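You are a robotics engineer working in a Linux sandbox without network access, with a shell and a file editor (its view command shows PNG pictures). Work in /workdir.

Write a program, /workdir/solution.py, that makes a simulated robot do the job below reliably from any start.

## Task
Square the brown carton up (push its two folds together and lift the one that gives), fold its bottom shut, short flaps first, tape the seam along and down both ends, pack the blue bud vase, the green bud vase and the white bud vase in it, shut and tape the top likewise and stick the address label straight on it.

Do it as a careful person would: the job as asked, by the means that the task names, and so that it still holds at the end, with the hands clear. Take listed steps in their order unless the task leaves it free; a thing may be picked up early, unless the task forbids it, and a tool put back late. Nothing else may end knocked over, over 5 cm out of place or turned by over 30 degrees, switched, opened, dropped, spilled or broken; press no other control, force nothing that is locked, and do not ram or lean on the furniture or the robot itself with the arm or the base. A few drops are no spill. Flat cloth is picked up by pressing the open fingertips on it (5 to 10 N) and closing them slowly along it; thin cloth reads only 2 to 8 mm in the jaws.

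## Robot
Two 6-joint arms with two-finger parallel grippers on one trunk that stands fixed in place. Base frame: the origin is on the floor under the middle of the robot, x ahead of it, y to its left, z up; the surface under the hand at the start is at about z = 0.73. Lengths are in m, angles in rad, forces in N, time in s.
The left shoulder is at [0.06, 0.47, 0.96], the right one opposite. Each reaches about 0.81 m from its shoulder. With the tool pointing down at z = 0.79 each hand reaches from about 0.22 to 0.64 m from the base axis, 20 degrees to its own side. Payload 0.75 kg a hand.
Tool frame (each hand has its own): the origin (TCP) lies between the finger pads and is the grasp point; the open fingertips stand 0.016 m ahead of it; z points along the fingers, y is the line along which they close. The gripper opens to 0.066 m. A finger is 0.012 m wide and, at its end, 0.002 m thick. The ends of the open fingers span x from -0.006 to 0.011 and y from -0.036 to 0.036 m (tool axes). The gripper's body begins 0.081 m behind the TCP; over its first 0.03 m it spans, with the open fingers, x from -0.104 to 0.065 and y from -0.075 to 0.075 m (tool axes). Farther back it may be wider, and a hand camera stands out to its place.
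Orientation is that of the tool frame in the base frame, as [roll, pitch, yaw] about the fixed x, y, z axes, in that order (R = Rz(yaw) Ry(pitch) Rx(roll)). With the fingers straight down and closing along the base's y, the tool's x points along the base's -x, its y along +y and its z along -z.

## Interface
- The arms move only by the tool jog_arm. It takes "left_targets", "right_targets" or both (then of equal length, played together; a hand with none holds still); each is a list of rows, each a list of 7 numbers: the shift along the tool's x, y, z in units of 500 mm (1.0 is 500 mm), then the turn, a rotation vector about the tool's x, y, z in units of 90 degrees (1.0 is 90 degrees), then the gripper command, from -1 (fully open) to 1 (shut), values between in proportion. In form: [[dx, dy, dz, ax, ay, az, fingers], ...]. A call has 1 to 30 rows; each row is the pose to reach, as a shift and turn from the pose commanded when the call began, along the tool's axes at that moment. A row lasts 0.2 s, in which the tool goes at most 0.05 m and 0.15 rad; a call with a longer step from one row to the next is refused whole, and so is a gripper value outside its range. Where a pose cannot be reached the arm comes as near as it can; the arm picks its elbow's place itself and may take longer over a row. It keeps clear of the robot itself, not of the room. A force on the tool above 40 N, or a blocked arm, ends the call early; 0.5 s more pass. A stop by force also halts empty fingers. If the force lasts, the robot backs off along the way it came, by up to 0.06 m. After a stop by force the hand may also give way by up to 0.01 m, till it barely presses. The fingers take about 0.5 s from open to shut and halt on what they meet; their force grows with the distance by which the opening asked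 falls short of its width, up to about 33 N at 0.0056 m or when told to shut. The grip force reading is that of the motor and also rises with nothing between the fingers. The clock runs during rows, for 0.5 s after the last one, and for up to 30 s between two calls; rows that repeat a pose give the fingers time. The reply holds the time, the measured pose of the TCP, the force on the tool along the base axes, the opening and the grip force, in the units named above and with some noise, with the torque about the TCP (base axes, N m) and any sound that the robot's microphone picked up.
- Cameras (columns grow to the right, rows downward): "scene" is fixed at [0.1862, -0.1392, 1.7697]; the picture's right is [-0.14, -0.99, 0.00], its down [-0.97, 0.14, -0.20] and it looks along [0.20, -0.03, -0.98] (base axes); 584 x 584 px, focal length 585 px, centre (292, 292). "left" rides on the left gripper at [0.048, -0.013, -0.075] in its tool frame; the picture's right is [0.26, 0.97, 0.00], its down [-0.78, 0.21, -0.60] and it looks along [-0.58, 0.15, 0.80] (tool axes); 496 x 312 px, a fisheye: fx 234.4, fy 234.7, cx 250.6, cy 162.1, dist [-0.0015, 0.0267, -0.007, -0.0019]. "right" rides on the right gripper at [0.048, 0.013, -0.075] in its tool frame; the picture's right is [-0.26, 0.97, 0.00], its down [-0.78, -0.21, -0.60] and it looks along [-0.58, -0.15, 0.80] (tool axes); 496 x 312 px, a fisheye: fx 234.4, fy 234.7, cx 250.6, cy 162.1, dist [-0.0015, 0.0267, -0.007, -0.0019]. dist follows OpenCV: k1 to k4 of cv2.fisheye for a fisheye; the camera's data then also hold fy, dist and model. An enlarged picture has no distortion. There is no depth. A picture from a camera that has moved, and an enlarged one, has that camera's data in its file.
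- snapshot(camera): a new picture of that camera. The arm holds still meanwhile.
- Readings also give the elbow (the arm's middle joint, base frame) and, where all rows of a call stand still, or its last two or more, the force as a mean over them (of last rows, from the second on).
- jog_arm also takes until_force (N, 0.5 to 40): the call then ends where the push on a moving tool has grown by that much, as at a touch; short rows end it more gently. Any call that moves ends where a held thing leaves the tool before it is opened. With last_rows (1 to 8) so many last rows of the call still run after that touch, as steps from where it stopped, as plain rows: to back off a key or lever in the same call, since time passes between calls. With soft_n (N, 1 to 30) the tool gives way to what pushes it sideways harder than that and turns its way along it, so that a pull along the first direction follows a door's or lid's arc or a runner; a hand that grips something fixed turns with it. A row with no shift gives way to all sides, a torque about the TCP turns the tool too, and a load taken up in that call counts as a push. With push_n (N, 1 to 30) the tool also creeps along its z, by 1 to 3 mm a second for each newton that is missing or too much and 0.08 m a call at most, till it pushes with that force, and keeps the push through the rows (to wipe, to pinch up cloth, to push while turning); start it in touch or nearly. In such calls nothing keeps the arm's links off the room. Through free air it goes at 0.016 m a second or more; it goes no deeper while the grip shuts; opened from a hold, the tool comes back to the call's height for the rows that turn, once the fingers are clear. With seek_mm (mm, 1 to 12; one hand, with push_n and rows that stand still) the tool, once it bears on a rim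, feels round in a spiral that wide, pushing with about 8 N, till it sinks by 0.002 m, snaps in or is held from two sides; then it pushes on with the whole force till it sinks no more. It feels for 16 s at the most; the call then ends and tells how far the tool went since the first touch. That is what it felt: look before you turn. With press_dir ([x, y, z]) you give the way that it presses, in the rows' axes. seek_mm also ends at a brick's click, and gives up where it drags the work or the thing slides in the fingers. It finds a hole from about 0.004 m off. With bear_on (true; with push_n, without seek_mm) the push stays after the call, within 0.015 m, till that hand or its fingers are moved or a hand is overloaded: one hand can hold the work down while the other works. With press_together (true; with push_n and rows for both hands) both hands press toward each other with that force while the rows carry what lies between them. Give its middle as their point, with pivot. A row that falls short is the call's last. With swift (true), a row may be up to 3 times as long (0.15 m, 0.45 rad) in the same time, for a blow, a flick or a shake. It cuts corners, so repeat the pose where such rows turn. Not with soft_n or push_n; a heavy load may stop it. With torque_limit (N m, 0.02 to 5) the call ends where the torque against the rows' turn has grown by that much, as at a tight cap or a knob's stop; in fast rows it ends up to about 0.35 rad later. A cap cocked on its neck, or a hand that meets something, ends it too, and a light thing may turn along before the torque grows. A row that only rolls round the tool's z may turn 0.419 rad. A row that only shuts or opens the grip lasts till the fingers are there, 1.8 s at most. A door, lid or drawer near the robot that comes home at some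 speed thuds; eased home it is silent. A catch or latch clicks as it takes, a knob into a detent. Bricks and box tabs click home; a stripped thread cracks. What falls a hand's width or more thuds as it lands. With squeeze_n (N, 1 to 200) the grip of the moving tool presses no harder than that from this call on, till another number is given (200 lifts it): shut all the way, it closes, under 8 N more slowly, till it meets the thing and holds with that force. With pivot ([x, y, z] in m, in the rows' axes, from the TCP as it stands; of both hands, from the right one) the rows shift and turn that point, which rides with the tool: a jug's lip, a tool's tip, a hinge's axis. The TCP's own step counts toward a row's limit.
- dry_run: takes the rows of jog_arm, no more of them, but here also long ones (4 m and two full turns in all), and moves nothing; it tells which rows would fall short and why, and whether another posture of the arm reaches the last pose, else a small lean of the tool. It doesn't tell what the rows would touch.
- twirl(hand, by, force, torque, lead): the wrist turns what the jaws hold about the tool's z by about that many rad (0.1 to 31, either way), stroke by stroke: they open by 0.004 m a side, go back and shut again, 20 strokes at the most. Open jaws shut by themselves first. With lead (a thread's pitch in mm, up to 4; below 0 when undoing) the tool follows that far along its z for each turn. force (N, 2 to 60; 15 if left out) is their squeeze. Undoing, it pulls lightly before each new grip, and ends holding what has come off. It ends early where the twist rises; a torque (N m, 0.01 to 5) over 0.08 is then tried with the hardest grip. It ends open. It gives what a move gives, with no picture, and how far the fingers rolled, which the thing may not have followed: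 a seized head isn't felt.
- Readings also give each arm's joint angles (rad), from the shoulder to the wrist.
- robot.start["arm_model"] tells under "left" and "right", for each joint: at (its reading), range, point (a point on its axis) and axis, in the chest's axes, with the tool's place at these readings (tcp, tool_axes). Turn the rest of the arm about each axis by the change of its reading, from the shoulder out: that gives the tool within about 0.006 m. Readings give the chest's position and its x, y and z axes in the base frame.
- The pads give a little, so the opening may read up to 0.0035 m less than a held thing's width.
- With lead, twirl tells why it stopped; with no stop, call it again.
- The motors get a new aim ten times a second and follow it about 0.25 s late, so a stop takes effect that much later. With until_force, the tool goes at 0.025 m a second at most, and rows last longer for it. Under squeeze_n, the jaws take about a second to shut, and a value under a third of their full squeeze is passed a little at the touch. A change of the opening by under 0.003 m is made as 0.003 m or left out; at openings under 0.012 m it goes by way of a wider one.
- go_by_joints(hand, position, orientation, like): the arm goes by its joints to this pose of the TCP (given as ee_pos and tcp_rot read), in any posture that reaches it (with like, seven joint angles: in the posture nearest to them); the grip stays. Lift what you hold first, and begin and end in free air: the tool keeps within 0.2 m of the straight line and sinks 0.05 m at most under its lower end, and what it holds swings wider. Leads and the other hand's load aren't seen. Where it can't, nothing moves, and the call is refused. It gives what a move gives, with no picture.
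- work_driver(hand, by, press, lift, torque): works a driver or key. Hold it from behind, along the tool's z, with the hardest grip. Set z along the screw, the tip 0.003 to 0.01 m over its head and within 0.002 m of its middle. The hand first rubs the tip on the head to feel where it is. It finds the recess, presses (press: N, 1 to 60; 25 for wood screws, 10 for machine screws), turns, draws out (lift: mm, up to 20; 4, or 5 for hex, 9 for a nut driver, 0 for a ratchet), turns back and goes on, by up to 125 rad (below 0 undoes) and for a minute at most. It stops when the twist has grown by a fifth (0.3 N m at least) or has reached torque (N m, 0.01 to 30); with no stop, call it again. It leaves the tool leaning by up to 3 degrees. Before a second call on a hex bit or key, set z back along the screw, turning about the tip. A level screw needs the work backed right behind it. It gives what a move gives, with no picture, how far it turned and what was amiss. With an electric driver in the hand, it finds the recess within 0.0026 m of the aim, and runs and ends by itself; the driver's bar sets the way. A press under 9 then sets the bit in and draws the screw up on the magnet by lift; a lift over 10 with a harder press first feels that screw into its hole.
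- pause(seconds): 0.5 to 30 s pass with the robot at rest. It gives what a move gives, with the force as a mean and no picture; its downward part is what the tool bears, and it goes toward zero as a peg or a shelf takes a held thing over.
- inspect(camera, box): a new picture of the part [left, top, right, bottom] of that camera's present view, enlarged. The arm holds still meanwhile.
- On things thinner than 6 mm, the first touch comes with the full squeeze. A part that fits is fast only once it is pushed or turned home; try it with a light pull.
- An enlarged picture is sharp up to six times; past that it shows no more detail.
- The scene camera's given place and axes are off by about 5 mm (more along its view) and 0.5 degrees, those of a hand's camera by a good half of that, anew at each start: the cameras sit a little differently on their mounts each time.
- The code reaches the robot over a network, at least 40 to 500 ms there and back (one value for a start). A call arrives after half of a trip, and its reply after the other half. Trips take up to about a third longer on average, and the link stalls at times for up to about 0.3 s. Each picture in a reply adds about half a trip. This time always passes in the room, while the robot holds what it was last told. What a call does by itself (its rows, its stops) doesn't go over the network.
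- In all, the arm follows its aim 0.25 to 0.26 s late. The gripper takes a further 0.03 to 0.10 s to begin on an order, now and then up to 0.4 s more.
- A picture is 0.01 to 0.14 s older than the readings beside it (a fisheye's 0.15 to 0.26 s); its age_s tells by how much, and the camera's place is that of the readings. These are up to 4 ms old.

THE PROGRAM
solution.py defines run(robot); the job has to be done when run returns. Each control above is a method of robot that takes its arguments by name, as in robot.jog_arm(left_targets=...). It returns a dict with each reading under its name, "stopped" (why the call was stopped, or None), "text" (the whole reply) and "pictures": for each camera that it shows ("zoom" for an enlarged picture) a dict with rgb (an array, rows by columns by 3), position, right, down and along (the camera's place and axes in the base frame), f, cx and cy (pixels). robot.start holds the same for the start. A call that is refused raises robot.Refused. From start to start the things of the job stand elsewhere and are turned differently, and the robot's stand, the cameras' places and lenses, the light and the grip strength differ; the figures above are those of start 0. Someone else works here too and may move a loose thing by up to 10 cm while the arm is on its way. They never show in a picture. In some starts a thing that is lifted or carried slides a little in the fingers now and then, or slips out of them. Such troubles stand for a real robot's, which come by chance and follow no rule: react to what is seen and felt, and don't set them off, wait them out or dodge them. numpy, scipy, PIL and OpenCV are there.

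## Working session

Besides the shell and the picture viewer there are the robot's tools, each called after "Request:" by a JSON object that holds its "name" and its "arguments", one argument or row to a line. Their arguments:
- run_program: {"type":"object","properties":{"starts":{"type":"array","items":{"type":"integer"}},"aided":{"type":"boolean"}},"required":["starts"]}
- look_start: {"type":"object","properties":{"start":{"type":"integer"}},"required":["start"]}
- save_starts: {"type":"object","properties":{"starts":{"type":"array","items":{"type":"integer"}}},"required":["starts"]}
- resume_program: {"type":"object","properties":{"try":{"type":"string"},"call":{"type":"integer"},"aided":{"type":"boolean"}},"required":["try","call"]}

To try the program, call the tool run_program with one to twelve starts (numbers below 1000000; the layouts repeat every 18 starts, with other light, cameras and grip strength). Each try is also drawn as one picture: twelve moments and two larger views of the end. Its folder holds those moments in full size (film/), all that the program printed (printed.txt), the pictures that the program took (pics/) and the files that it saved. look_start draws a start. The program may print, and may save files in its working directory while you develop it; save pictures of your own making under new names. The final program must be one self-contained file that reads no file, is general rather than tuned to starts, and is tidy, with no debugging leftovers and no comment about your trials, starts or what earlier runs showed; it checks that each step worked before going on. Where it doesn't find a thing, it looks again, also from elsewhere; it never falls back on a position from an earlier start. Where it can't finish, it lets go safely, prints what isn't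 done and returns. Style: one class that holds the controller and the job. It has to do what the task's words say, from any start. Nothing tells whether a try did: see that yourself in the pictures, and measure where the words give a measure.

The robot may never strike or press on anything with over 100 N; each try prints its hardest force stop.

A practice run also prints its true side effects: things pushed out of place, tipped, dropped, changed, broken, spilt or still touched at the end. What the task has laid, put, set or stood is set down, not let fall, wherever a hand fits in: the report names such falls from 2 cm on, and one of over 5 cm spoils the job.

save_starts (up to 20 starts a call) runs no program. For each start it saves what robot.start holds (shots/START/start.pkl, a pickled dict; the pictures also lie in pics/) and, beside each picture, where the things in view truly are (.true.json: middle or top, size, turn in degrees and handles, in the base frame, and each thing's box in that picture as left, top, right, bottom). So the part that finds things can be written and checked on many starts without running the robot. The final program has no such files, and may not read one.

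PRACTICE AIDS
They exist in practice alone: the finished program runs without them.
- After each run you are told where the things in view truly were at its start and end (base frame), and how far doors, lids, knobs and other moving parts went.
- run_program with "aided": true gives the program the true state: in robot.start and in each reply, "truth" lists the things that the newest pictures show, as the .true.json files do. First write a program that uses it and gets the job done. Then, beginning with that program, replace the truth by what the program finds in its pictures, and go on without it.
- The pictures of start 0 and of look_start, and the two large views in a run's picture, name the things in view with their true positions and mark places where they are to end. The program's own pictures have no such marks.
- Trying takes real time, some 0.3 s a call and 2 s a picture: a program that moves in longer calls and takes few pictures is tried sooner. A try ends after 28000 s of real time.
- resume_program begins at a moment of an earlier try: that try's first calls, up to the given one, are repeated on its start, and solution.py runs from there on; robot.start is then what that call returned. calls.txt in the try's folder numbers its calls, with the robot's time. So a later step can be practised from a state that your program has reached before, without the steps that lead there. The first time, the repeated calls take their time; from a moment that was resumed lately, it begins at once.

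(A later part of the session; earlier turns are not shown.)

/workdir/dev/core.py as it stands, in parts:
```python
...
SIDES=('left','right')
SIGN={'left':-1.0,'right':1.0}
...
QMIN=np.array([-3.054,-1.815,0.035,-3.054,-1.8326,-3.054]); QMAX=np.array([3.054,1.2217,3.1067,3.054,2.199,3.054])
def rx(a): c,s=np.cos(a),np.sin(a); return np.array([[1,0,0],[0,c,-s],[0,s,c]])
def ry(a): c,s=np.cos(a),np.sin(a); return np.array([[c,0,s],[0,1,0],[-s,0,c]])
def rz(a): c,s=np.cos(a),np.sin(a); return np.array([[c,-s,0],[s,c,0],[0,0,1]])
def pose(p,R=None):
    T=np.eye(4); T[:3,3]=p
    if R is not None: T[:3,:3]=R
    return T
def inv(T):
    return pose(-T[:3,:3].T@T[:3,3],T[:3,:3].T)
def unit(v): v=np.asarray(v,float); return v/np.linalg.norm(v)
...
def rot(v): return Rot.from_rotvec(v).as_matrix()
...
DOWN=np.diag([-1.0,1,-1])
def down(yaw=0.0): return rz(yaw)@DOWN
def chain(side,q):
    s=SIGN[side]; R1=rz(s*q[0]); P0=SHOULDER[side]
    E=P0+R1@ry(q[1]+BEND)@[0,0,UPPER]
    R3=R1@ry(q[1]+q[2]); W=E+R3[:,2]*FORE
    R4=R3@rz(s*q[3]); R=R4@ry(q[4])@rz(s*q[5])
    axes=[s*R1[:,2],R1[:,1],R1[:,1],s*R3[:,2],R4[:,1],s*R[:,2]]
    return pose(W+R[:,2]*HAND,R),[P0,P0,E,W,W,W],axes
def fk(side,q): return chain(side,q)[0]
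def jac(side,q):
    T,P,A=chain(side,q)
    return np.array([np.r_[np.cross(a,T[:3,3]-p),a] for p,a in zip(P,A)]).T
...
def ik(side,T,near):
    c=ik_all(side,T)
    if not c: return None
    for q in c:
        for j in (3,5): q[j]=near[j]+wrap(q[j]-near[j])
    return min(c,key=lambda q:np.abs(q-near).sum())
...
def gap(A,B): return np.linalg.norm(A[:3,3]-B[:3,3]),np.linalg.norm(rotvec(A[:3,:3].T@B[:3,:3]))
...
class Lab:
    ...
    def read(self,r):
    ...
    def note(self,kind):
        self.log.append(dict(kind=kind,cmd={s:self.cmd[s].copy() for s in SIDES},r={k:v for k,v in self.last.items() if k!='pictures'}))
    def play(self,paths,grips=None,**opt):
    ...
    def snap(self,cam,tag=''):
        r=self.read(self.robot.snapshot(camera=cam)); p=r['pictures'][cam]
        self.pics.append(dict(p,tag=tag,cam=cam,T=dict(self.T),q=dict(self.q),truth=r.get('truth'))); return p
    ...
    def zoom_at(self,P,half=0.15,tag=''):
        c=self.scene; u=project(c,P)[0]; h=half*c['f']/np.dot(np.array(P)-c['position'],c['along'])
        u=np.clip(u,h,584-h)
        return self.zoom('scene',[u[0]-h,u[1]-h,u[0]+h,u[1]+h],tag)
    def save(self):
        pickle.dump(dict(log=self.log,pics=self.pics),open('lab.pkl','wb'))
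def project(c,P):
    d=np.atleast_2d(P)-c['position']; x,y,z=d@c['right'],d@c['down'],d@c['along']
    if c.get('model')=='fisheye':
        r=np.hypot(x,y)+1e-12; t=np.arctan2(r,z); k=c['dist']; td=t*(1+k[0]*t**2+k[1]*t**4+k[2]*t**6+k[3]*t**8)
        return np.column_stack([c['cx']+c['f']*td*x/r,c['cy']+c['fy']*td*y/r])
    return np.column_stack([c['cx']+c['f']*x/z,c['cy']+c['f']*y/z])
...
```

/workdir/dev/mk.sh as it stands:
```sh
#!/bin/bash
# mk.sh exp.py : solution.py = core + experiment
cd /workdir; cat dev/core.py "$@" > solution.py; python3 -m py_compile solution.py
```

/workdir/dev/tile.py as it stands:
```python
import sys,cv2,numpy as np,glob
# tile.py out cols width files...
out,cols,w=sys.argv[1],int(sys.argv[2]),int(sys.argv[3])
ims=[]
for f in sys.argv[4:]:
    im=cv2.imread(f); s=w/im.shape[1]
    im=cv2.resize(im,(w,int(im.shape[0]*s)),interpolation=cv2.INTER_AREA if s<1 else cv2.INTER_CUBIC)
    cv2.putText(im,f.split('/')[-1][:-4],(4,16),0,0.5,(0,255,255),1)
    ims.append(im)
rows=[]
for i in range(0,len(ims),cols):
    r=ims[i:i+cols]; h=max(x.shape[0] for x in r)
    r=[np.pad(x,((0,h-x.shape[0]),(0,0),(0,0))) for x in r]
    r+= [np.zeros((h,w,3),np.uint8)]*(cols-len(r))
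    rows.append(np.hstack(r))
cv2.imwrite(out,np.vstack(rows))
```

View /workdir/view/a.png

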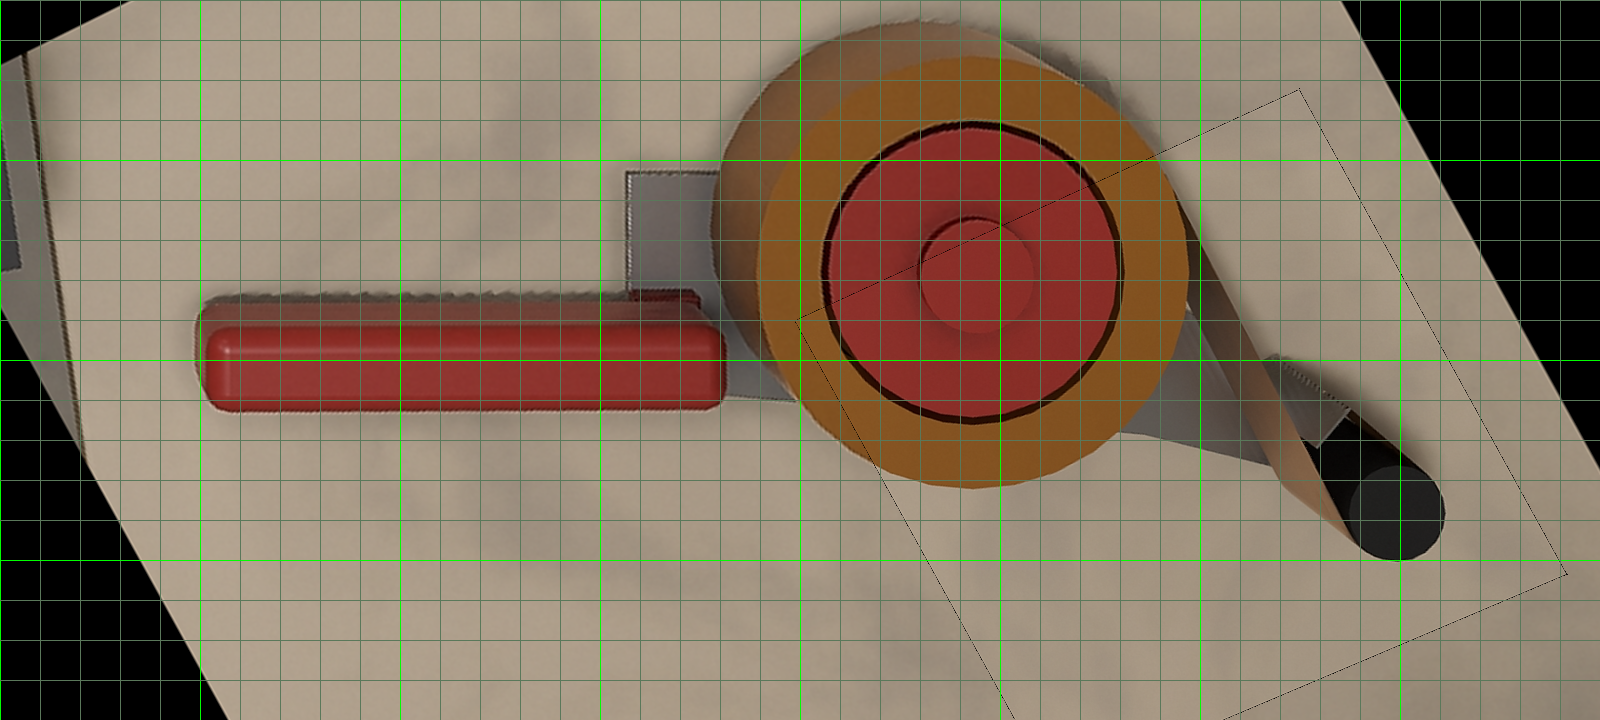

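```bash
cd /workdir; cat > dev/an2.py <<'E'
import sys; sys.path.insert(0,'dev')
from core import *
D=pickle.load(open('runs/005_start12/lab.pkl','rb'))
for s in ['right']:
    E=[];TAU=[];Q=[];TW=[];dq=[];FF=[]
    prev=None
    for l in D['log'][-80:]:
        if l['kind']!='pause': continue
        r=l['r']; q=np.delete(r[s+'_joint angles'],2); qc=ik(s,l['cmd'][s],q)
        F=np.r_[r[s+'_mean force'],r[s+'_wrist_torque']]
        T,P,A=chain(s,q)
        Jw=np.array([np.r_[np.cross(a,P[4]-p),a] for p,a in zip(P,A)]).T
        if prev is not None:
            E.append(qc-q); TAU.append(jac(s,q).T@np.r_[F[:3],0,0,0]); TW.append(Jw.T@F); Q.append(q); dq.append(q-prev); FF.append(jac(s,q).T@np.r_[0,0,0,F[3:]])
        prev=q
    E,TAU,TW,Q,dq,FF=map(np.array,(E,TAU,TW,Q,dq,FF))
    np.set_printoptions(precision=3)
    for i in range(22): print(np.sign(dq[i]).astype(int),E[i],TAU[i,:3],FF[i,3:])
    for j in range(6):
        for nm,X in (('F',TAU),('Tq',FF),('W',TW),('sgn',np.sign(dq))):
            print(j,nm,round(np.corrcoef(X[:,j],E[:,j])[0,1],2),end='; ')
        print()
E
python3 dev/an2.py
```

```text
[-1 -1  1  1 -1 -1] [-0.007 -0.034  0.006  0.009 -0.005 -0.009] [-0.421 -0.398 -4.233] [-0.079  0.29  -0.069]
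[-1  1 -1 -1  1  1] [ 0.002  0.004 -0.026 -0.002  0.01   0.005] [0.893 1.79  5.42 ] [ 0.084 -0.261  0.033]
[ 1  1 -1 -1  1 -1] [ 0.003 -0.007 -0.009 -0.001  0.002 -0.002] [-0.341  2.251  5.623] [ 0.051 -0.313  0.019]
[ 1 -1  1 -1 -1  1] [ 0.001 -0.038  0.006 -0.002 -0.005  0.   ] [ 0.376 -0.262 -4.697] [0.075 0.305 0.009]
[-1 -1  1 -1  1 -1] [ 0.    -0.027  0.003 -0.004  0.002  0.004] [ 1.425  0.646 -3.448] [ 0.097 -0.337  0.067]
[-1  1 -1  1 -1 -1] [-0.002 -0.003 -0.016  0.011 -0.004  0.001] [1.792 0.647 4.325] [-0.095  0.319 -0.051]
[-1 -1  1 -1 -1 -1] [-0.003 -0.039  0.003  0.002 -0.003 -0.005] [-1.202  0.18  -4.008] [0.095 0.292 0.072]
[ 1  1 -1 -1  1  1] [ 0.003 -0.006 -0.008  0.     0.004  0.006] [-0.659  1.609  5.163] [ 0.027 -0.27  -0.069]
[ 1 -1  1  1 -1  1] [ 0.003 -0.035  0.004 -0.001 -0.012  0.006] [-0.871 -0.538 -4.585] [-0.084  0.319 -0.044]
[-1  1 -1  1  1 -1] [ 0.001 -0.005 -0.015 -0.001  0.005  0.001] [0.97  1.488 4.425] [ 0.108 -0.227  0.01 ]
[-1 -1  1 -1 -1  1] [ 0.003 -0.028  0.    -0.005 -0.004  0.009] [-0.15   0.002 -3.748] [ 0.048  0.085 -0.013]
[ 1  1 -1  1  1 -1] [ 0.004 -0.009 -0.008  0.001 -0.001 -0.003] [-0.069  3.838  6.698] [-0.06  -0.307  0.057]
[-1 -1  1  1  1 -1] [-0.003 -0.008 -0.007  0.006 -0.001 -0.007] [1.549 0.807 3.537] [-0.074 -0.183  0.009]
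[ 1 -1  1 -1 -1  1] [ 0.003 -0.041 -0.003 -0.001 -0.004  0.006] [ 0.402  0.361 -3.475] [-0.008 -0.077 -0.052]
[-1 -1 -1  1  1  1] [ 0.    -0.047 -0.003  0.002 -0.002  0.006] [0.105 2.669 1.051] [-0.093 -0.133 -0.078]
[-1 -1  1 -1 -1 -1] [-0.    -0.036  0.    -0.001 -0.006  0.001] [-0.499 -0.716 -4.939] [0.037 0.306 0.034]
[-1  1 -1 -1  1  1] [-0.001 -0.001 -0.011 -0.001 -0.004  0.002] [-0.169  1.059  4.068] [ 0.073  0.024 -0.033]
[ 1  1  1 -1 -1  1] [ 0.003 -0.004  0.004 -0.006 -0.006  0.006] [-0.01  -2.322 -2.165] [0.093 0.299 0.004]
[-1  1 -1  1  1 -1] [-0.002 -0.006 -0.012  0.004 -0.    -0.005] [1.299 1.531 4.898] [-0.049 -0.288 -0.033]
[ 1 -1  1 -1 -1  1] [-0.001 -0.04   0.006  0.005 -0.008 -0.004] [-1.13  -0.312 -4.163] [ 0.035  0.269 -0.002]
[-1 -1  1  1  1  1] [-0.006 -0.029  0.006  0.006  0.004 -0.002] [-1.688  0.805 -3.109] [-0.13  -0.104 -0.02 ]
[ 1  1 -1 -1 -1  1] [-0.002 -0.002 -0.016  0.001  0.004 -0.001] [-0.662  1.461  4.512] [ 0.058 -0.291 -0.015]
0 F 0.03; 0 Tq -0.14; 0 W -0.67; 0 sgn 0.64; 
1 F 0.34; 1 Tq -0.32; 1 W -0.96; 1 sgn 0.83; 
2 F -0.86; 2 Tq 0.42; 2 W -0.91; 2 sgn 0.83; 
3 F 0.27; 3 Tq -0.66; 3 W -0.66; 3 sgn 0.67; 
4 F 0.31; 4 Tq -0.81; 4 W -0.81; 4 sgn 0.73; 
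5 F 0.12; 5 Tq -0.16; 5 W -0.16; 5 sgn 0.6; 
```

```bash
cd /workdir; cat >> dev/core.py <<'E'
BODY=np.array([[x,y,z] for x in(-0.104,0.065) for y in(-0.04,0.04) for z in(-0.07,-0.13)]+[[x,y,-0.085] for x in(-0.04,0.04) for y in(-0.075,0.075)]+[[0,y,0.016] for y in(-0.036,0.036)])
def lowest(T): return (BODY@T[:3,:3].T+T[:3,3])[:,2].min()
def ok(s,T,near,m=0.1):
    q=ik(s,T,near)
    return None if q is None or (q<QMIN+m).any() or (q>QMAX-m).any() else q
def jointpath(s,q0,q1,step=0.03,turn=0.12):
    n=1
    while True:
        P=[fk(s,q0+(q1-q0)*i/n) for i in range(n+1)]
        g=np.array([gap(a,b) for a,b in zip(P,P[1:])])
        if g[:,0].max()<=step and g[:,1].max()<=turn: return P[1:]
        n+=1
E
cat > dev/e2.py <<'E'
def run(robot):
    L=Lab(robot); L.scene=robot.start['pictures']['scene']
    home={'left':pose([0.3,0.42,1.0],down()),'right':pose([0.3,-0.48,1.0],down())}
    for s in SIDES:
        L.read(robot.go_by_joints(hand=s,position=list(home[s][:3,3]),orientation=[np.pi,0,np.pi])); L.cmd[s]=home[s]; L.note('joints')
    L.snap('scene'); c=L.truth['brown carton']; a=np.radians(c['yaw'])
    C=np.array(c['centre'])+rz(a)@[0.065,0,0]
    L.zoom_at(C,0.22)
    rng=np.random.default_rng(1)
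    for s in SIDES:
        for i in range(22):
            while True:
                R=rz(rng.uniform(-1.3,1.3)-SIGN[s]*-0.6)@ry(-rng.uniform(-0.5,0.9))@rx(rng.normal()*0.45)@DOWN
                view=R@unit([-0.2+rng.normal()*0.15,rng.normal()*0.15,0.9])
                T=pose(C-view*rng.uniform(0.25,0.4)-R@[0.048,0,-0.075],R)
                q=ok(s,T,L.q[s],0.15)
                if q is None or q[4]<0.3 or lowest(T)<0.86 or T[0,3]<0.25 or T[0,3]>0.48 or view[2]>-0.6: continue
                P=jointpath(s,ik(s,L.cmd[s],L.q[s]),q)
                if min(lowest(X) for X in P)>0.85 and max(X[0,3] for X in P)<0.5 and min(X[0,3] for X in P)>0.24: break
            L.play({s:P+[P[-1]]}); L.snap(s)
        L.play({s:jointpath(s,ik(s,L.cmd[s],L.q[s]),ik(s,home[s],np.array([0,0,1.5,0,1.5,0])))})
    L.save()
E
dev/mk.sh dev/e2.py
```

```text
(no output)
```

Request:
{"name": "run_program", "arguments": {
  "starts": [8,26],
  "aided": true
}}

```text
start 8: the program ran to its end; ended at 131 s after 94 calls; force stops 0; side effects: none; picture: runs/006_start8/film.png
truly, at the start (base frame, m): brown carton middle [0.401, -0.127, 0.732], turned -82.0 degrees; bud vase middle [0.348, 0.215, 0.777], turned 75.0 degrees; brown carton inside top [0.359, -0.133, 0.798], turned -82.0 degrees; bud vase middle [0.331, 0.12, 0.777], turned 75.0 degrees; bud vase middle [0.42, 0.15, 0.777], turned 75.0 degrees; address label middle [0.538, 0.106, 0.805], turned -89.0 degrees; brown carton left wall middle [0.396, -0.092, 0.738], turned to 2.0 degrees (shut 90.0, open 0.0); brown carton front bottom flap middle [0.321, -0.138, 0.732], turned to 0.0 degrees (shut 90.0, open 0.0); brown carton left bottom flap middle [0.319, -0.103, 0.738], turned to 0.0 degrees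 (shut 90.0, open 0.0); brown carton back wall middle [0.42, -0.255, 0.74], turned to 178.0 degrees (shut 90.0, open 0.0); brown carton back bottom flap middle [0.339, -0.267, 0.74], turned to 0.0 degrees (shut 90.0, open 0.0); brown carton left top flap middle [0.473, -0.081, 0.738], turned to 0.0 degrees (shut 90.0, open 0.0); brown carton front top flap middle [0.482, -0.115, 0.732], turned to 0.0 degrees (shut 90.0, open 0.0); vase board middle [0.377, 0.157, 0.736], turned -105.0 degrees; brown carton back top flap middle [0.5, -0.244, 0.74], turned to 0.0 degrees (shut 90.0, open 0.0); label feeder middle [0.57, 0.106, 0.767], turned -89.0 degrees
truly, at the end (base frame, m): brown carton middle [0.401, -0.127, 0.732], turned -82.0 degrees; bud vase middle [0.348, 0.215, 0.777], turned 75.0 degrees; brown carton inside top [0.359, -0.133, 0.798], turned -82.0 degrees; bud vase middle [0.331, 0.12, 0.777], turned 75.0 degrees; bud vase middle [0.42, 0.15, 0.777], turned 75.0 degrees; address label middle [0.538, 0.106, 0.805], turned -89.0 degrees; red tape gun middle [0.424, -0.506, 0.759], turned 9.0 degrees; brown carton back bottom flap middle [0.339, -0.267, 0.74], turned to 0.0 degrees (shut 90.0, open 0.0); brown carton back wall middle [0.42, -0.255, 0.74], turned to 178.0 degrees (shut 90.0, open 0.0); vase board middle [0.377, 0.157, 0.736], turned -105.0 degrees; brown carton back top flap middle [0.5, -0.244, 0.74], turned to 0.0 degrees (shut 90.0, open 0.0); brown carton front bottom flap middle [0.321, -0.138, 0.732], turned to 0.0 degrees (shut 90.0, open 0.0)
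truly, parts that move: brown carton left wall turns from 90 (shut) to 0 (open) degrees: 2 at the start, 2 to 2 on the way, 2 at the end; brown carton front bottom flap turns from 90 (shut) to 0 (open) degrees: 0 at the start, 0 to 0 on the way, 0 at the end; brown carton left bottom flap turns from 90 (shut) to 0 (open) degrees: 0 at the start, 0 to 0 on the way, 0 at the end; brown carton back wall turns from 90 (shut) to 0 (open) degrees: 178 at the start, 178 to 178 on the way, 178 at the end; brown carton back bottom flap turns from 90 (shut) to 0 (open) degrees: 0 at the start, 0 to 0 on the way, 0 at the end; brown carton left top flap turns from 90 (shut) to 0 (open) degrees: 0 at the start, 0 to 0 on the way, 0 at the end; brown carton front top flap turns from 90 (shut) to 0 (open) degrees: 0 at the start, 0 to 0 on the way, 0 at the end; brown carton back top flap turns from 90 (shut) to 0 (open) degrees: 0 at the start, 0 to 0 on the way, 0 at the end

start 26: the program ran to its end; ended at 156 s after 94 calls; force stops 0; side effects: none; picture: runs/006_start26/film.png
truly, at the start (base frame, m): brown carton middle [0.401, -0.127, 0.732], turned -82.0 degrees; bud vase middle [0.348, 0.215, 0.777], turned 75.0 degrees; brown carton inside top [0.359, -0.133, 0.798], turned -82.0 degrees; bud vase middle [0.331, 0.12, 0.777], turned 75.0 degrees; bud vase middle [0.42, 0.15, 0.777], turned 75.0 degrees; address label middle [0.538, 0.106, 0.805], turned -89.0 degrees; brown carton left bottom flap middle [0.319, -0.103, 0.738], turned to 0.0 degrees (shut 90.0, open 0.0); brown carton left wall middle [0.396, -0.092, 0.738], turned to 2.0 degrees (shut 90.0, open 0.0); brown carton front bottom flap middle [0.321, -0.138, 0.732],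 turned to 0.0 degrees (shut 90.0, open 0.0); brown carton left top flap middle [0.473, -0.081, 0.738], turned to 0.0 degrees (shut 90.0, open 0.0); brown carton front top flap middle [0.482, -0.115, 0.732], turned to 0.0 degrees (shut 90.0, open 0.0); brown carton back bottom flap middle [0.339, -0.267, 0.74], turned to 0.0 degrees (shut 90.0, open 0.0); brown carton back wall middle [0.42, -0.255, 0.74], turned to 178.0 degrees (shut 90.0, open 0.0); brown carton back top flap middle [0.5, -0.244, 0.74], turned to 0.0 degrees (shut 90.0, open 0.0); vase board middle [0.377, 0.157, 0.736], turned -105.0 degrees; label feeder middle [0.57, 0.106, 0.767], turned -89.0 degrees
truly, at the end (base frame, m): brown carton middle [0.401, -0.127, 0.732], turned -82.0 degrees; bud vase middle [0.348, 0.215, 0.777], turned 75.0 degrees; brown carton inside top [0.359, -0.133, 0.798], turned -82.0 degrees; bud vase middle [0.331, 0.12, 0.777], turned 75.0 degrees; bud vase middle [0.42, 0.15, 0.777], turned 75.0 degrees; address label middle [0.538, 0.106, 0.805], turned -89.0 degrees; red tape gun middle [0.424, -0.506, 0.759], turned 9.0 degrees; brown carton back bottom flap middle [0.339, -0.267, 0.74], turned to 0.0 degrees (shut 90.0, open 0.0); brown carton back wall middle [0.42, -0.255, 0.74], turned to 178.0 degrees (shut 90.0, open 0.0); vase board middle [0.377, 0.157, 0.736], turned -105.0 degrees; brown carton back top flap middle [0.5, -0.244, 0.74], turned to 0.0 degrees (shut 90.0, open 0.0); brown carton front bottom flap middle [0.321, -0.138, 0.732], turned to 0.0 degrees (shut 90.0, open 0.0)
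truly, parts that move: brown carton left bottom flap turns from 90 (shut) to 0 (open) degrees: 0 at the start, 0 to 0 on the way, 0 at the end; brown carton left wall turns from 90 (shut) to 0 (open) degrees: 2 at the start, 2 to 2 on the way, 2 at the end; brown carton front bottom flap turns from 90 (shut) to 0 (open) degrees: 0 at the start, 0 to 0 on the way, 0 at the end; brown carton left top flap turns from 90 (shut) to 0 (open) degrees: 0 at the start, 0 to 0 on the way, 0 at the end; brown carton front top flap turns from 90 (shut) to 0 (open) degrees: 0 at the start, 0 to 0 on the way, 0 at the end; brown carton back bottom flap turns from 90 (shut) to 0 (open) degrees: 0 at the start, 0 to 0 on the way, 0 at the end; brown carton back wall turns from 90 (shut) to 0 (open) degrees: 178 at the start, 178 to 178 on the way, 178 at the end; brown carton back top flap turns from 90 (shut) to 0 (open) degrees: 0 at the start, 0 to 0 on the way, 0 at the end
```

```bash
cd /workdir; ls runs; python3 dev/tile.py view/a.png 4 400 $(ls runs/006*/pics/*_{left,right}.png | awk 'NR%3==0')
```

```text
002_start1
003_start9
004_start12
005_start12
006_start26
006_start8
```

View /workdir/view/a.png

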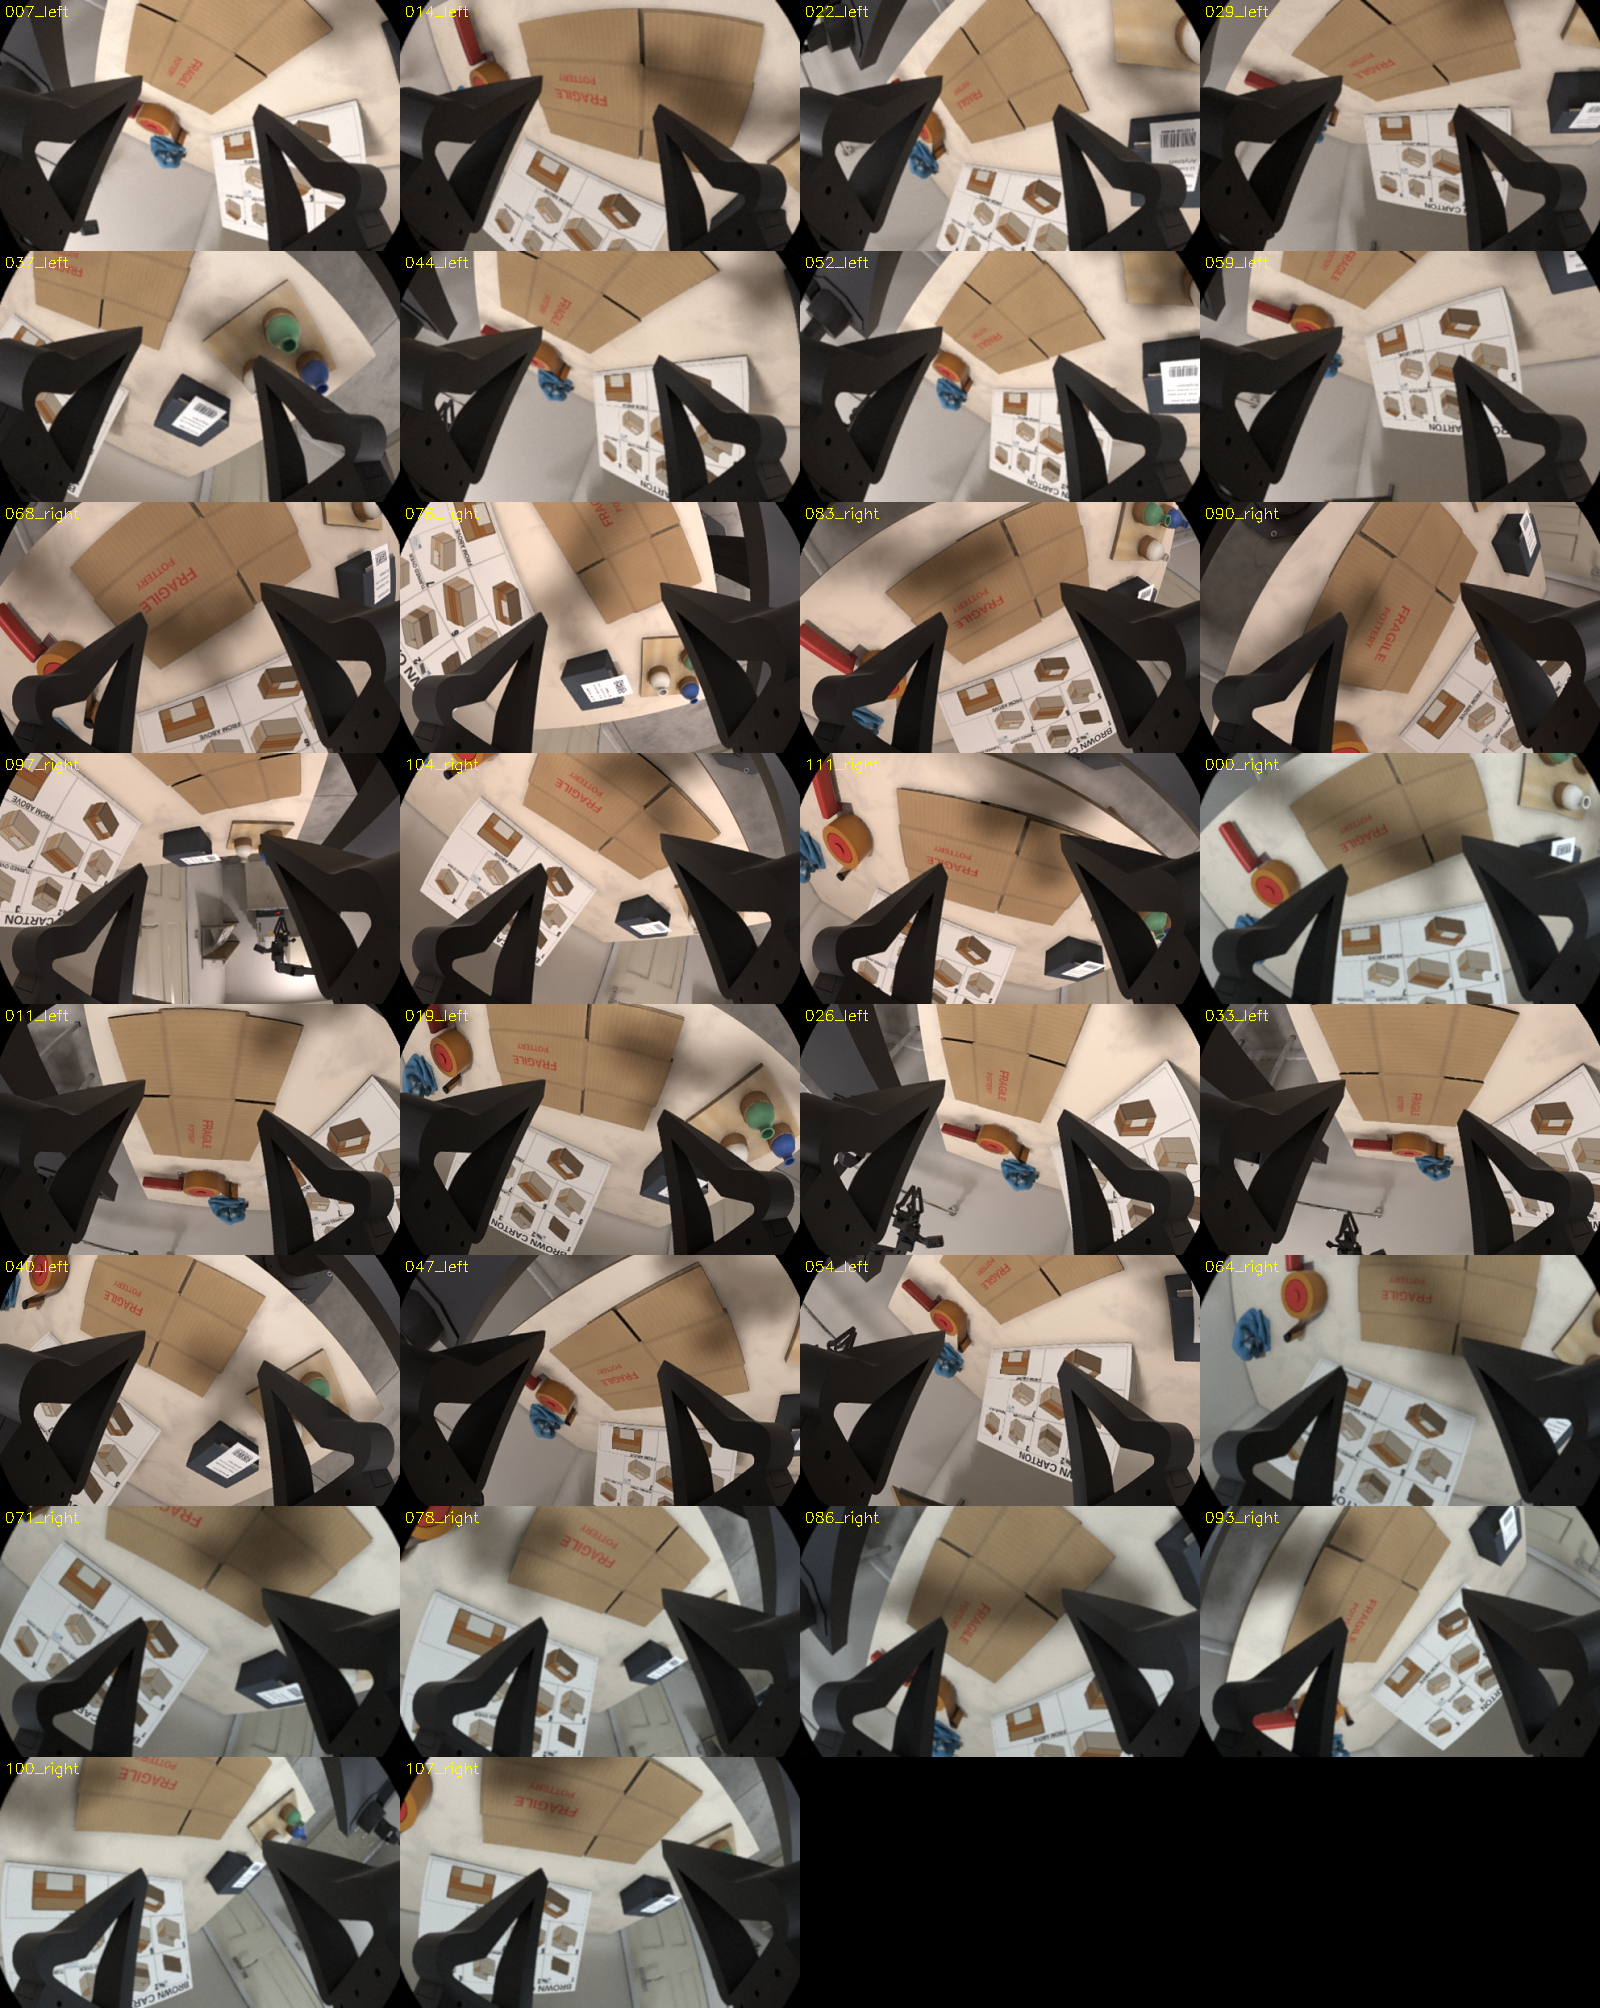

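```bash
cd /workdir; cat > dev/tools.py <<'E'
import sys; sys.path.insert(0,'/workdir/dev')
from core import *
def ortho(c,C,yaw,z,hx,hy,res,grid=True):
    nx,ny=int(2*hx/res),int(2*hy/res)
    X,Y=np.meshgrid((np.arange(nx)-nx/2)*res,-(np.arange(ny)-ny/2)*res)
    P=np.stack([X,Y,0*X],-1).reshape(-1,3)@rz(yaw).T+[C[0],C[1],z]
    uv=project(c,P).reshape(ny,nx,2).astype(np.float32)
    a=cv2.remap(c['rgb'],uv[...,0],uv[...,1],cv2.INTER_CUBIC)[:,:,::-1].copy()
    if grid:
        for i in range(-40,41):
            for j in range(-40,41):
                cv2.circle(a,(int(nx/2+i*0.01/res),int(ny/2+j*0.01/res)),2 if i%5==0 and j%5==0 else 1,(255,0,0) if i==0 or j==0 else (0,160,0),-1)
    return a
def load(p):
    import glob
    return pickle.load(open(sorted(glob.glob('/workdir/runs/'+p+'/lab.pkl'))[-1],'rb'))
E
python3 - <<'E'
import sys; sys.path.insert(0,'dev')
from tools import *
D=load('006_start8'); a=np.radians(-82); C=np.array([0.401,-0.127,0.732])+rz(a)@[0.065,0,0]
cv2.imwrite('view/a.png',ortho(D['pics'][1],C,a,0.741,0.19,0.135,0.00025))
for t in D['pics'][0]['truth']:
    if 'pivot' in t: print(t['name'],rz(a).T@(np.array(t['pivot'])-[0.401,-0.127,0.73]),rz(a).T@(np.array(t['centre'])-[0.401,-0.127,0.73]),t['axis'])
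E
```

```text
brown carton back bottom flap [ 0.1297 -0.0475  0.01  ] [ 0.13   -0.0809  0.01  ] [0.14, -0.99, 0.0]
brown carton back wall [0.2294 0.0011 0.008 ] [0.1294 0.001  0.01  ] [-0.99, -0.14, 0.0]
brown carton back top flap [0.129  0.0485 0.01  ] [0.1296 0.0818 0.01  ] [-0.14, 0.99, 0.0]
brown carton front bottom flap [ 0.0003 -0.0485  0.002 ] [-0.0002 -0.0808  0.002 ] [-0.14, 0.99, 0.0]
```

View /workdir/view/a.png

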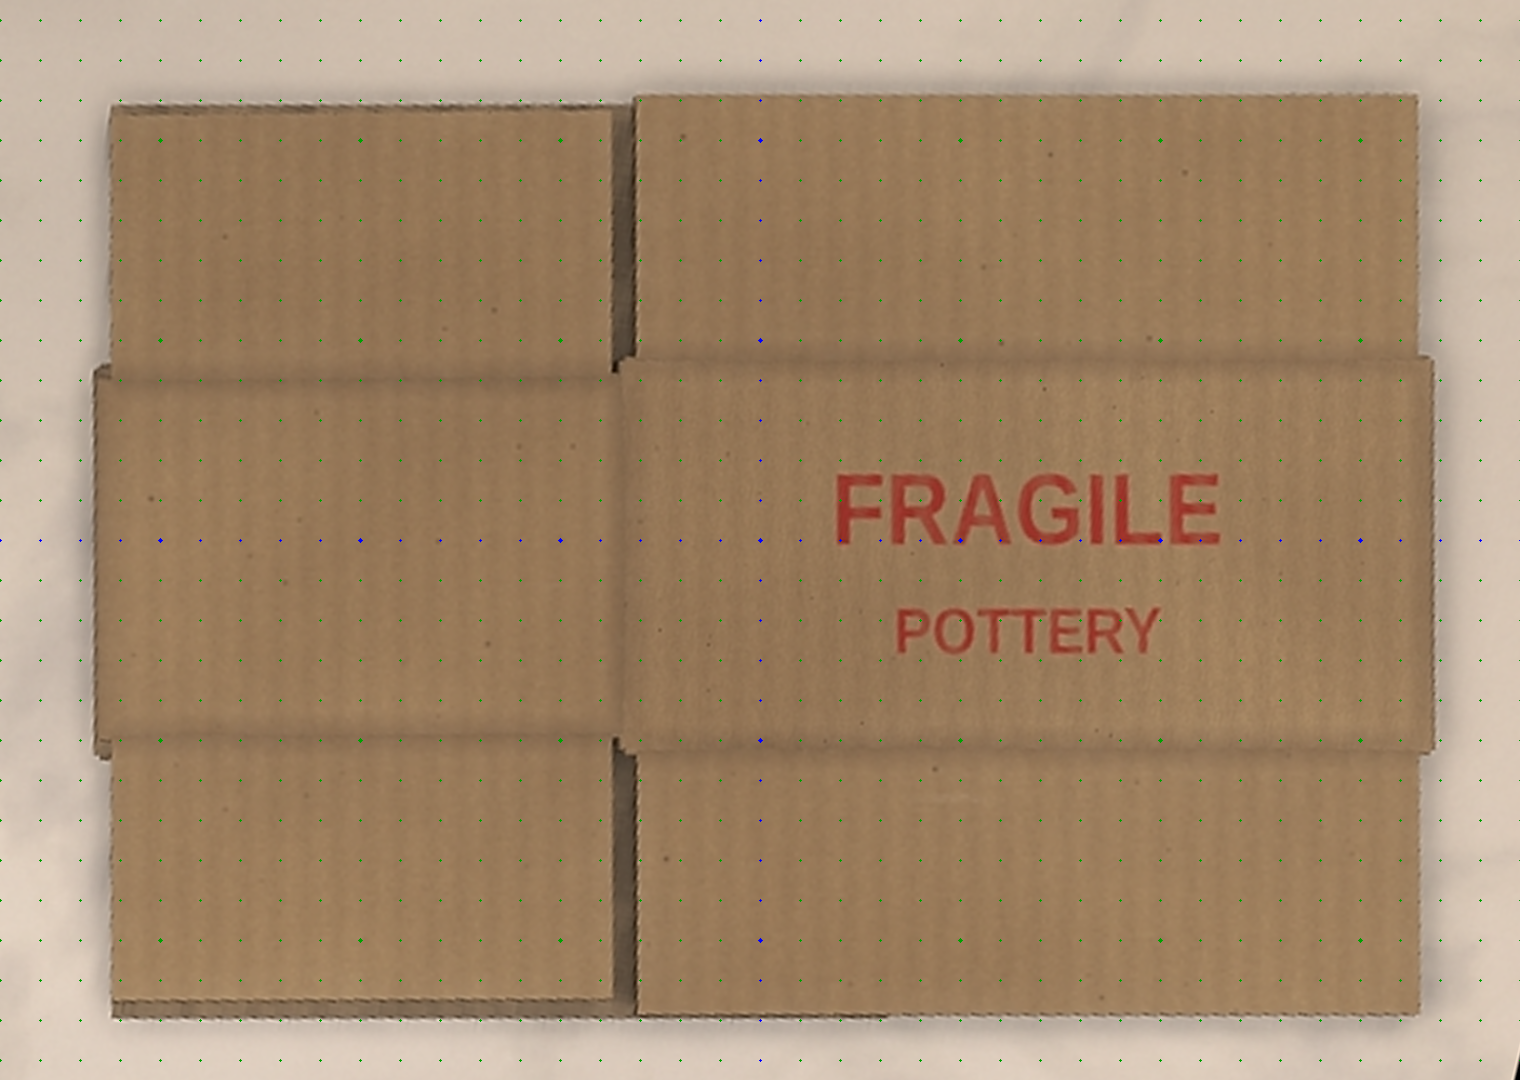

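```bash
cd /workdir; cat > dev/an3.py <<'E'
from tools import *
from scipy.optimize import least_squares
from scipy.ndimage import map_coordinates
def flat_outline():
    a,b,h,f=0.165,0.161,0.048,0.1135
    pts=[(-a,-h),(-b,-h),(-b,-f),(b,-f),(b,-h),(a,-h),(a,h),(b,h),(b,f),(-b,f),(-b,h),(-a,h),(-a,-h)]
    P=[];N=[]
    for p,q in zip(pts,pts[1:]):
        p,q=np.array(p),np.array(q); l=np.linalg.norm(q-p)
        if l<0.01: continue
        n=int(l/0.006); t=(q-p)/l
        for k in range(n):
            x=p+(q-p)*(k+0.5)/n; P.append([*x,0]); N.append([t[1],-t[0],0])
    return np.array(P),np.array(N)
def moved(c,x):
    R=rot(x[3:]); return dict(c,position=c['position']+x[:3],right=R@c['right'],down=R@c['down'],along=R@c['along'])
def samp(im,uv): return map_coordinates(im,[uv[...,1],uv[...,0]],order=1,mode='constant',cval=np.nan)
def fitcam(c,C,yaw,dbg=None):
    P,N=flat_outline(); R=rz(yaw); N=N@R.T
    top=np.where(P[:,0]<-0.035,0.007+(P[:,0]+0.165)*0.035,0.0115); bot=np.where(P[:,0]<0.035,0,(P[:,0]-0.035)*0.035)
    P=P@R.T+[C[0],C[1],0.73]
    facing=((c['position']-P)*N).sum(1)>0
    P[:,2]+=np.where(facing,bot,top)
    im=cv2.GaussianBlur(c['rgb'].astype(np.float32),(0,0),0.7)+8
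    feat=np.log(im[...,0]/im[...,2])-0.3*np.log(im.mean(2)); dark=cv2.dilate((im.max(2)<65).astype(np.uint8),np.ones((3,3)))>0
    feat[dark]=np.nan
    best=(-1e9,None)
    for a in np.arange(-8,8.1,1):
      for b in np.arange(-8,8.1,1):
        for g in (-5,-2.5,0,2.5,5):
            x=np.r_[0,0,0,np.radians(a*c['right']+b*c['down']+g*c['along'])]; cc=moved(c,x)
            d=samp(feat,project(cc,P-N*0.008))-samp(feat,project(cc,P+N*0.008))
            s=np.nansum(np.clip(d,-0.3,0.3))
            if s>best[0]: best=(s,x)
    x=best[1]
    for rng in (10,6,3,2):
        cc=moved(c,x); u=project(cc,P); T=np.cross([0,0,1],N); t=project(cc,P+T*0.001)-u; t/=np.linalg.norm(t,axis=1,keepdims=True)
        n=np.column_stack([t[:,1],-t[:,0]]); n*=np.sign(((project(cc,P+N*0.001)-u)*n).sum(1))[:,None]
        k=np.arange(-rng,rng+0.01,0.25); S=u[:,None]+k[None,:,None]*n[:,None]
        g=samp(feat,S-n[:,None]*1.2)-samp(feat,S+n[:,None]*1.2); bad=np.isnan(g).any(1); g=np.nan_to_num(g); j=g.argmax(1); good=~bad&(g.max(1)>0.15)
        tgt=u+k[j][:,None]*n
        f=lambda x: np.r_[((project(moved(c,x),P[good])-tgt[good])*n[good]).sum(1),x[:3]/0.03]
        r=least_squares(f,x,loss='soft_l1',f_scale=0.5,x_scale=0.01); x=r.x
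    res=np.abs(r.fun[:-3]); cov=np.linalg.inv(r.jac.T@r.jac+1e-9*np.eye(6))
    if dbg is not None:
        v=c['rgb'][:,:,::-1].copy()
        for p in project(c,P): cv2.circle(v,tuple(int(round(a)) for a in p),0,(255,0,0),-1)
        for p,gd in zip(project(moved(c,x),P),good): cv2.circle(v,tuple(int(round(a)) for a in p),1,(0,255,0) if gd else (0,0,255),-1)
        dbg.append(v)
    return x,good.sum(),np.median(res),cov,(P[good],tgt[good],n[good])
if __name__=='__main__':
    a=np.radians(-81.8); C=np.array([0.401,-0.127,0.732])+rz(a)@[0.065,0,0]
    out={}
    for run in ('006_start8','006_start26'):
        D=load(run); dbg=[]; out[run]=[]
        for p in D['pics'][2:]:
            s=p['cam']; x,n,res,cov,obs=fitcam(p,C,a,dbg); T=p['T'][s]
            tip=x[:3]+(rot(x[3:])-np.eye(3))@(T[:3,3]-p['position'])
            out[run].append((s,p['q'][s],x,cov,n,res,obs))
            if run[-1]=='8': print(s,n,'%.2f'%res,'tcp',np.round(tip*1000).astype(int),'rot(tool)',np.round(np.degrees(T[:3,:3].T@x[3:]),1),'sd',np.round(np.sqrt(np.diag(cov))[:3].max()*1000,1),np.round(p['q'][s],1))
    pickle.dump(out,open('dev/an3.pkl','wb'))
    cv2.imwrite('view/a.png',np.vstack([np.hstack(dbg[i:i+9:3]) for i in (0,9,22,31)]))
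E
python3 dev/an3.py
```

```text
left 121 0.24 tcp [ 3  0 -1] rot(tool) [0.6 1.7 3. ] sd 2.3 [ 0.9  0.7  1.2  0.4  0.8 -0.4]
left 105 0.25 tcp [ 5 -8  4] rot(tool) [0.2 2.3 2.8] sd 4.8 [ 1.1  0.4  1.7 -0.3  0.4 -0. ]
left 140 0.26 tcp [0 1 3] rot(tool) [0.4 1.8 2.4] sd 1.8 [ 0.9  0.8  1.   0.3  1.1 -0.8]
left 144 0.24 tcp [ 3 -1 -3] rot(tool) [-1.9  0.1  3.1] sd 2.2 [1.1 0.9 0.7 0.1 1.  0.9]
left 107 0.24 tcp [ 2 -3 -2] rot(tool) [-0.4  1.9  2.9] sd 5.1 [ 1.   0.8  0.9  0.5  1.  -0.3]
left 108 0.22 tcp [ 5 -3  3] rot(tool) [-2.5 -0.4  3. ] sd 2.1 [ 1.2  0.8  0.8 -0.2  1.2  1.3]
left 141 0.29 tcp [ 0 -1  3] rot(tool) [-1.2  1.5  2.4] sd 3.5 [ 0.7  0.7  1.2  0.6  1.2 -0.2]
left 123 0.25 tcp [ 1 -2  1] rot(tool) [-0.   1.8  2.7] sd 1.7 [ 1.1  0.6  1.3  0.2  0.8 -0.2]
left 127 0.25 tcp [ 1 -7  3] rot(tool) [0.4 2.5 2. ] sd 3.6 [ 0.8  0.9  0.6  0.5  1.4 -0.8]
left 127 0.25 tcp [ 3 -2  1] rot(tool) [-1.4  0.5  3.3] sd 1.8 [ 1.3  0.6  1.3 -0.5  0.6  0.9]
left 104 0.25 tcp [  1 -14   3] rot(tool) [1.6 2.5 2.8] sd 4.7 [ 0.8  0.6  1.2  0.5  0.8 -1.2]
left 114 0.27 tcp [  1 -11   4] rot(tool) [1.7 2.  2.9] sd 3.7 [ 0.8  0.6  1.4  0.6  0.7 -1.2]
left 100 0.24 tcp [6 1 5] rot(tool) [-0.7  0.2  3.3] sd 11.9 [ 1.3  0.5  1.6 -0.9  0.8  1.1]
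left 87 0.21 tcp [7 1 5] rot(tool) [-2.2 -0.4  3. ] sd 7.8 [ 1.1  0.5  1.2 -0.1  1.2  1.4]
left 116 0.23 tcp [ 4 -3  3] rot(tool) [-2.7 -1.5  2.4] sd 3.3 [1.1 0.8 0.6 0.1 1.5 1.4]
left 140 0.25 tcp [ 4 -1  2] rot(tool) [-1.5  0.3  3.2] sd 5.2 [ 1.3  0.6  1.3 -0.4  0.9  0.9]
left 109 0.24 tcp [ 1 -3 -1] rot(tool) [0.8 1.8 3.3] sd 2.8 [ 0.8  0.7  1.3  0.7  0.6 -0.7]
left 154 0.25 tcp [ 2 -1 -1] rot(tool) [-0.8  1.2  3.1] sd 1.8 [1.2 0.6 1.3 0.2 0.7 0.3]
left 116 0.12 tcp [ 4 -1 -1] rot(tool) [-1.7  0.   3.3] sd 2.9 [ 1.2  0.4  1.6 -0.3  0.4  1.3]
left 156 0.25 tcp [2 0 2] rot(tool) [-0.   1.6  3. ] sd 2.2 [ 0.9  0.3  1.7  0.5  0.6 -0.3]
left 95 0.24 tcp [ 2 -4  0] rot(tool) [-0.7  1.7  2.8] sd 17.2 [ 0.8  0.6  1.   0.5  1.  -0.1]
left 128 0.27 tcp [ 3 -4  0] rot(tool) [-3.  -0.9  2.4] sd 2.3 [1.  0.9 0.8 0.5 1.  1.3]
right 115 0.22 tcp [-3 -5 -1] rot(tool) [-0.8  2.5  1.7] sd 3.3 [0.7 0.2 1.7 0.1 1.2 0.6]
right 91 0.18 tcp [ -1 -11  -1] rot(tool) [-2.4  2.2 -0.2] sd 7.8 [ 0.8  0.6  0.9 -0.3  1.8  0.3]
right 175 0.25 tcp [-1  2 -4] rot(tool) [-1.2 -2.8  1.9] sd 2.5 [ 0.  -0.5  2.6  0.6  1.  -1.5]
right 98 0.25 tcp [  2 -14   2] rot(tool) [-3.   2.4  1.4] sd 5.3 [ 0.9  0.6  1.2 -0.2  1.4  0.4]
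right 94 0.24 tcp [  5 -21  -3] rot(tool) [-3.   1.   2.5] sd 5.0 [ 1.   0.3  1.7 -0.5  1.   0.3]
right 112 0.25 tcp [ 0 -3  1] rot(tool) [-1.   2.7  2. ] sd 3.3 [0.5 0.3 1.6 0.2 1.2 0.6]
right 118 0.25 tcp [  0 -12  -7] rot(tool) [-1.9 -0.1  2.7] sd 2.3 [ 0.7 -0.   2.2 -0.1  0.6 -0.2]
right 118 0.45 tcp [-9 -2 -2] rot(tool) [-1.6 -1.8  1.9] sd 3.8 [ 0.3  0.   1.9  0.3  1.1 -0.9]
right 100 0.25 tcp [  0 -21   3] rot(tool) [-3.4 -2.4  0.3] sd 7.7 [ 0.8  0.6  0.8 -0.2  1.8 -0.7]
right 97 0.28 tcp [  4 -15  -2] rot(tool) [-3.4 -2.6  2.2] sd 14.3 [ 0.2  0.2  1.9  0.6  0.9 -1.1]
right 119 0.25 tcp [ -1 -12   6] rot(tool) [ 0.1  3.6 -0.7] sd 2.8 [0.8 0.9 0.7 0.  1.8 1.4]
right 132 0.26 tcp [-1 -7 -5] rot(tool) [-0.3  1.5  2.7] sd 3.3 [ 0.8 -0.2  2.3 -0.   0.7  0.8]
right 126 0.27 tcp [ -3 -12 -11] rot(tool) [-0.3  1.   2.6] sd 4.1 [ 0.8 -0.3  2.4 -0.2  0.7  1.3]
right 111 0.25 tcp [  5 -14  -7] rot(tool) [ 1.2 -1.3  2.8] sd 3.7 [ 1.2 -0.2  2.4 -0.8  0.5  2.2]
right 126 0.28 tcp [-1  0 -3] rot(tool) [-1.1  0.9  2.7] sd 2.9 [ 0.6 -0.2  2.5  0.8  0.4  0.4]
right 114 0.24 tcp [ 2  4 -1] rot(tool) [-2.2 -2.1  2.3] sd 2.3 [-0.1 -0.2  2.5  1.   0.8 -1.1]
right 101 0.25 tcp [ 7 -5 -8] rot(tool) [-3.9 -2.7  2.1] sd 8.2 [ 0.2  0.   1.9  0.6  1.1 -1. ]
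right 94 0.24 tcp [  2 -16   1] rot(tool) [-0.1 -4.   2.8] sd 4.6 [ 0.2  0.   2.2  0.9  0.8 -2. ]
right 154 0.03 tcp [-2 -9 -2] rot(tool) [-3.2 -1.1  0.9] sd 3.4 [ 0.9  0.1  1.7 -0.3  1.5 -0.8]
right 133 0.25 tcp [-2 -8 -7] rot(tool) [-1.9 -0.2  2.5] sd 2.4 [ 0.6 -0.2  2.3  0.2  0.6 -0.3]
right 114 0.26 tcp [ -1 -18  -9] rot(tool) [-1.3  1.   2.7] sd 4.1 [ 1.1 -0.2  2.2 -0.5  1.   0.3]
right 108 0.24 tcp [ 6 -3 -1] rot(tool) [-2.7 -0.5  2.8] sd 2.6 [ 0.4 -0.   2.3  0.9  0.6 -0.8]
```

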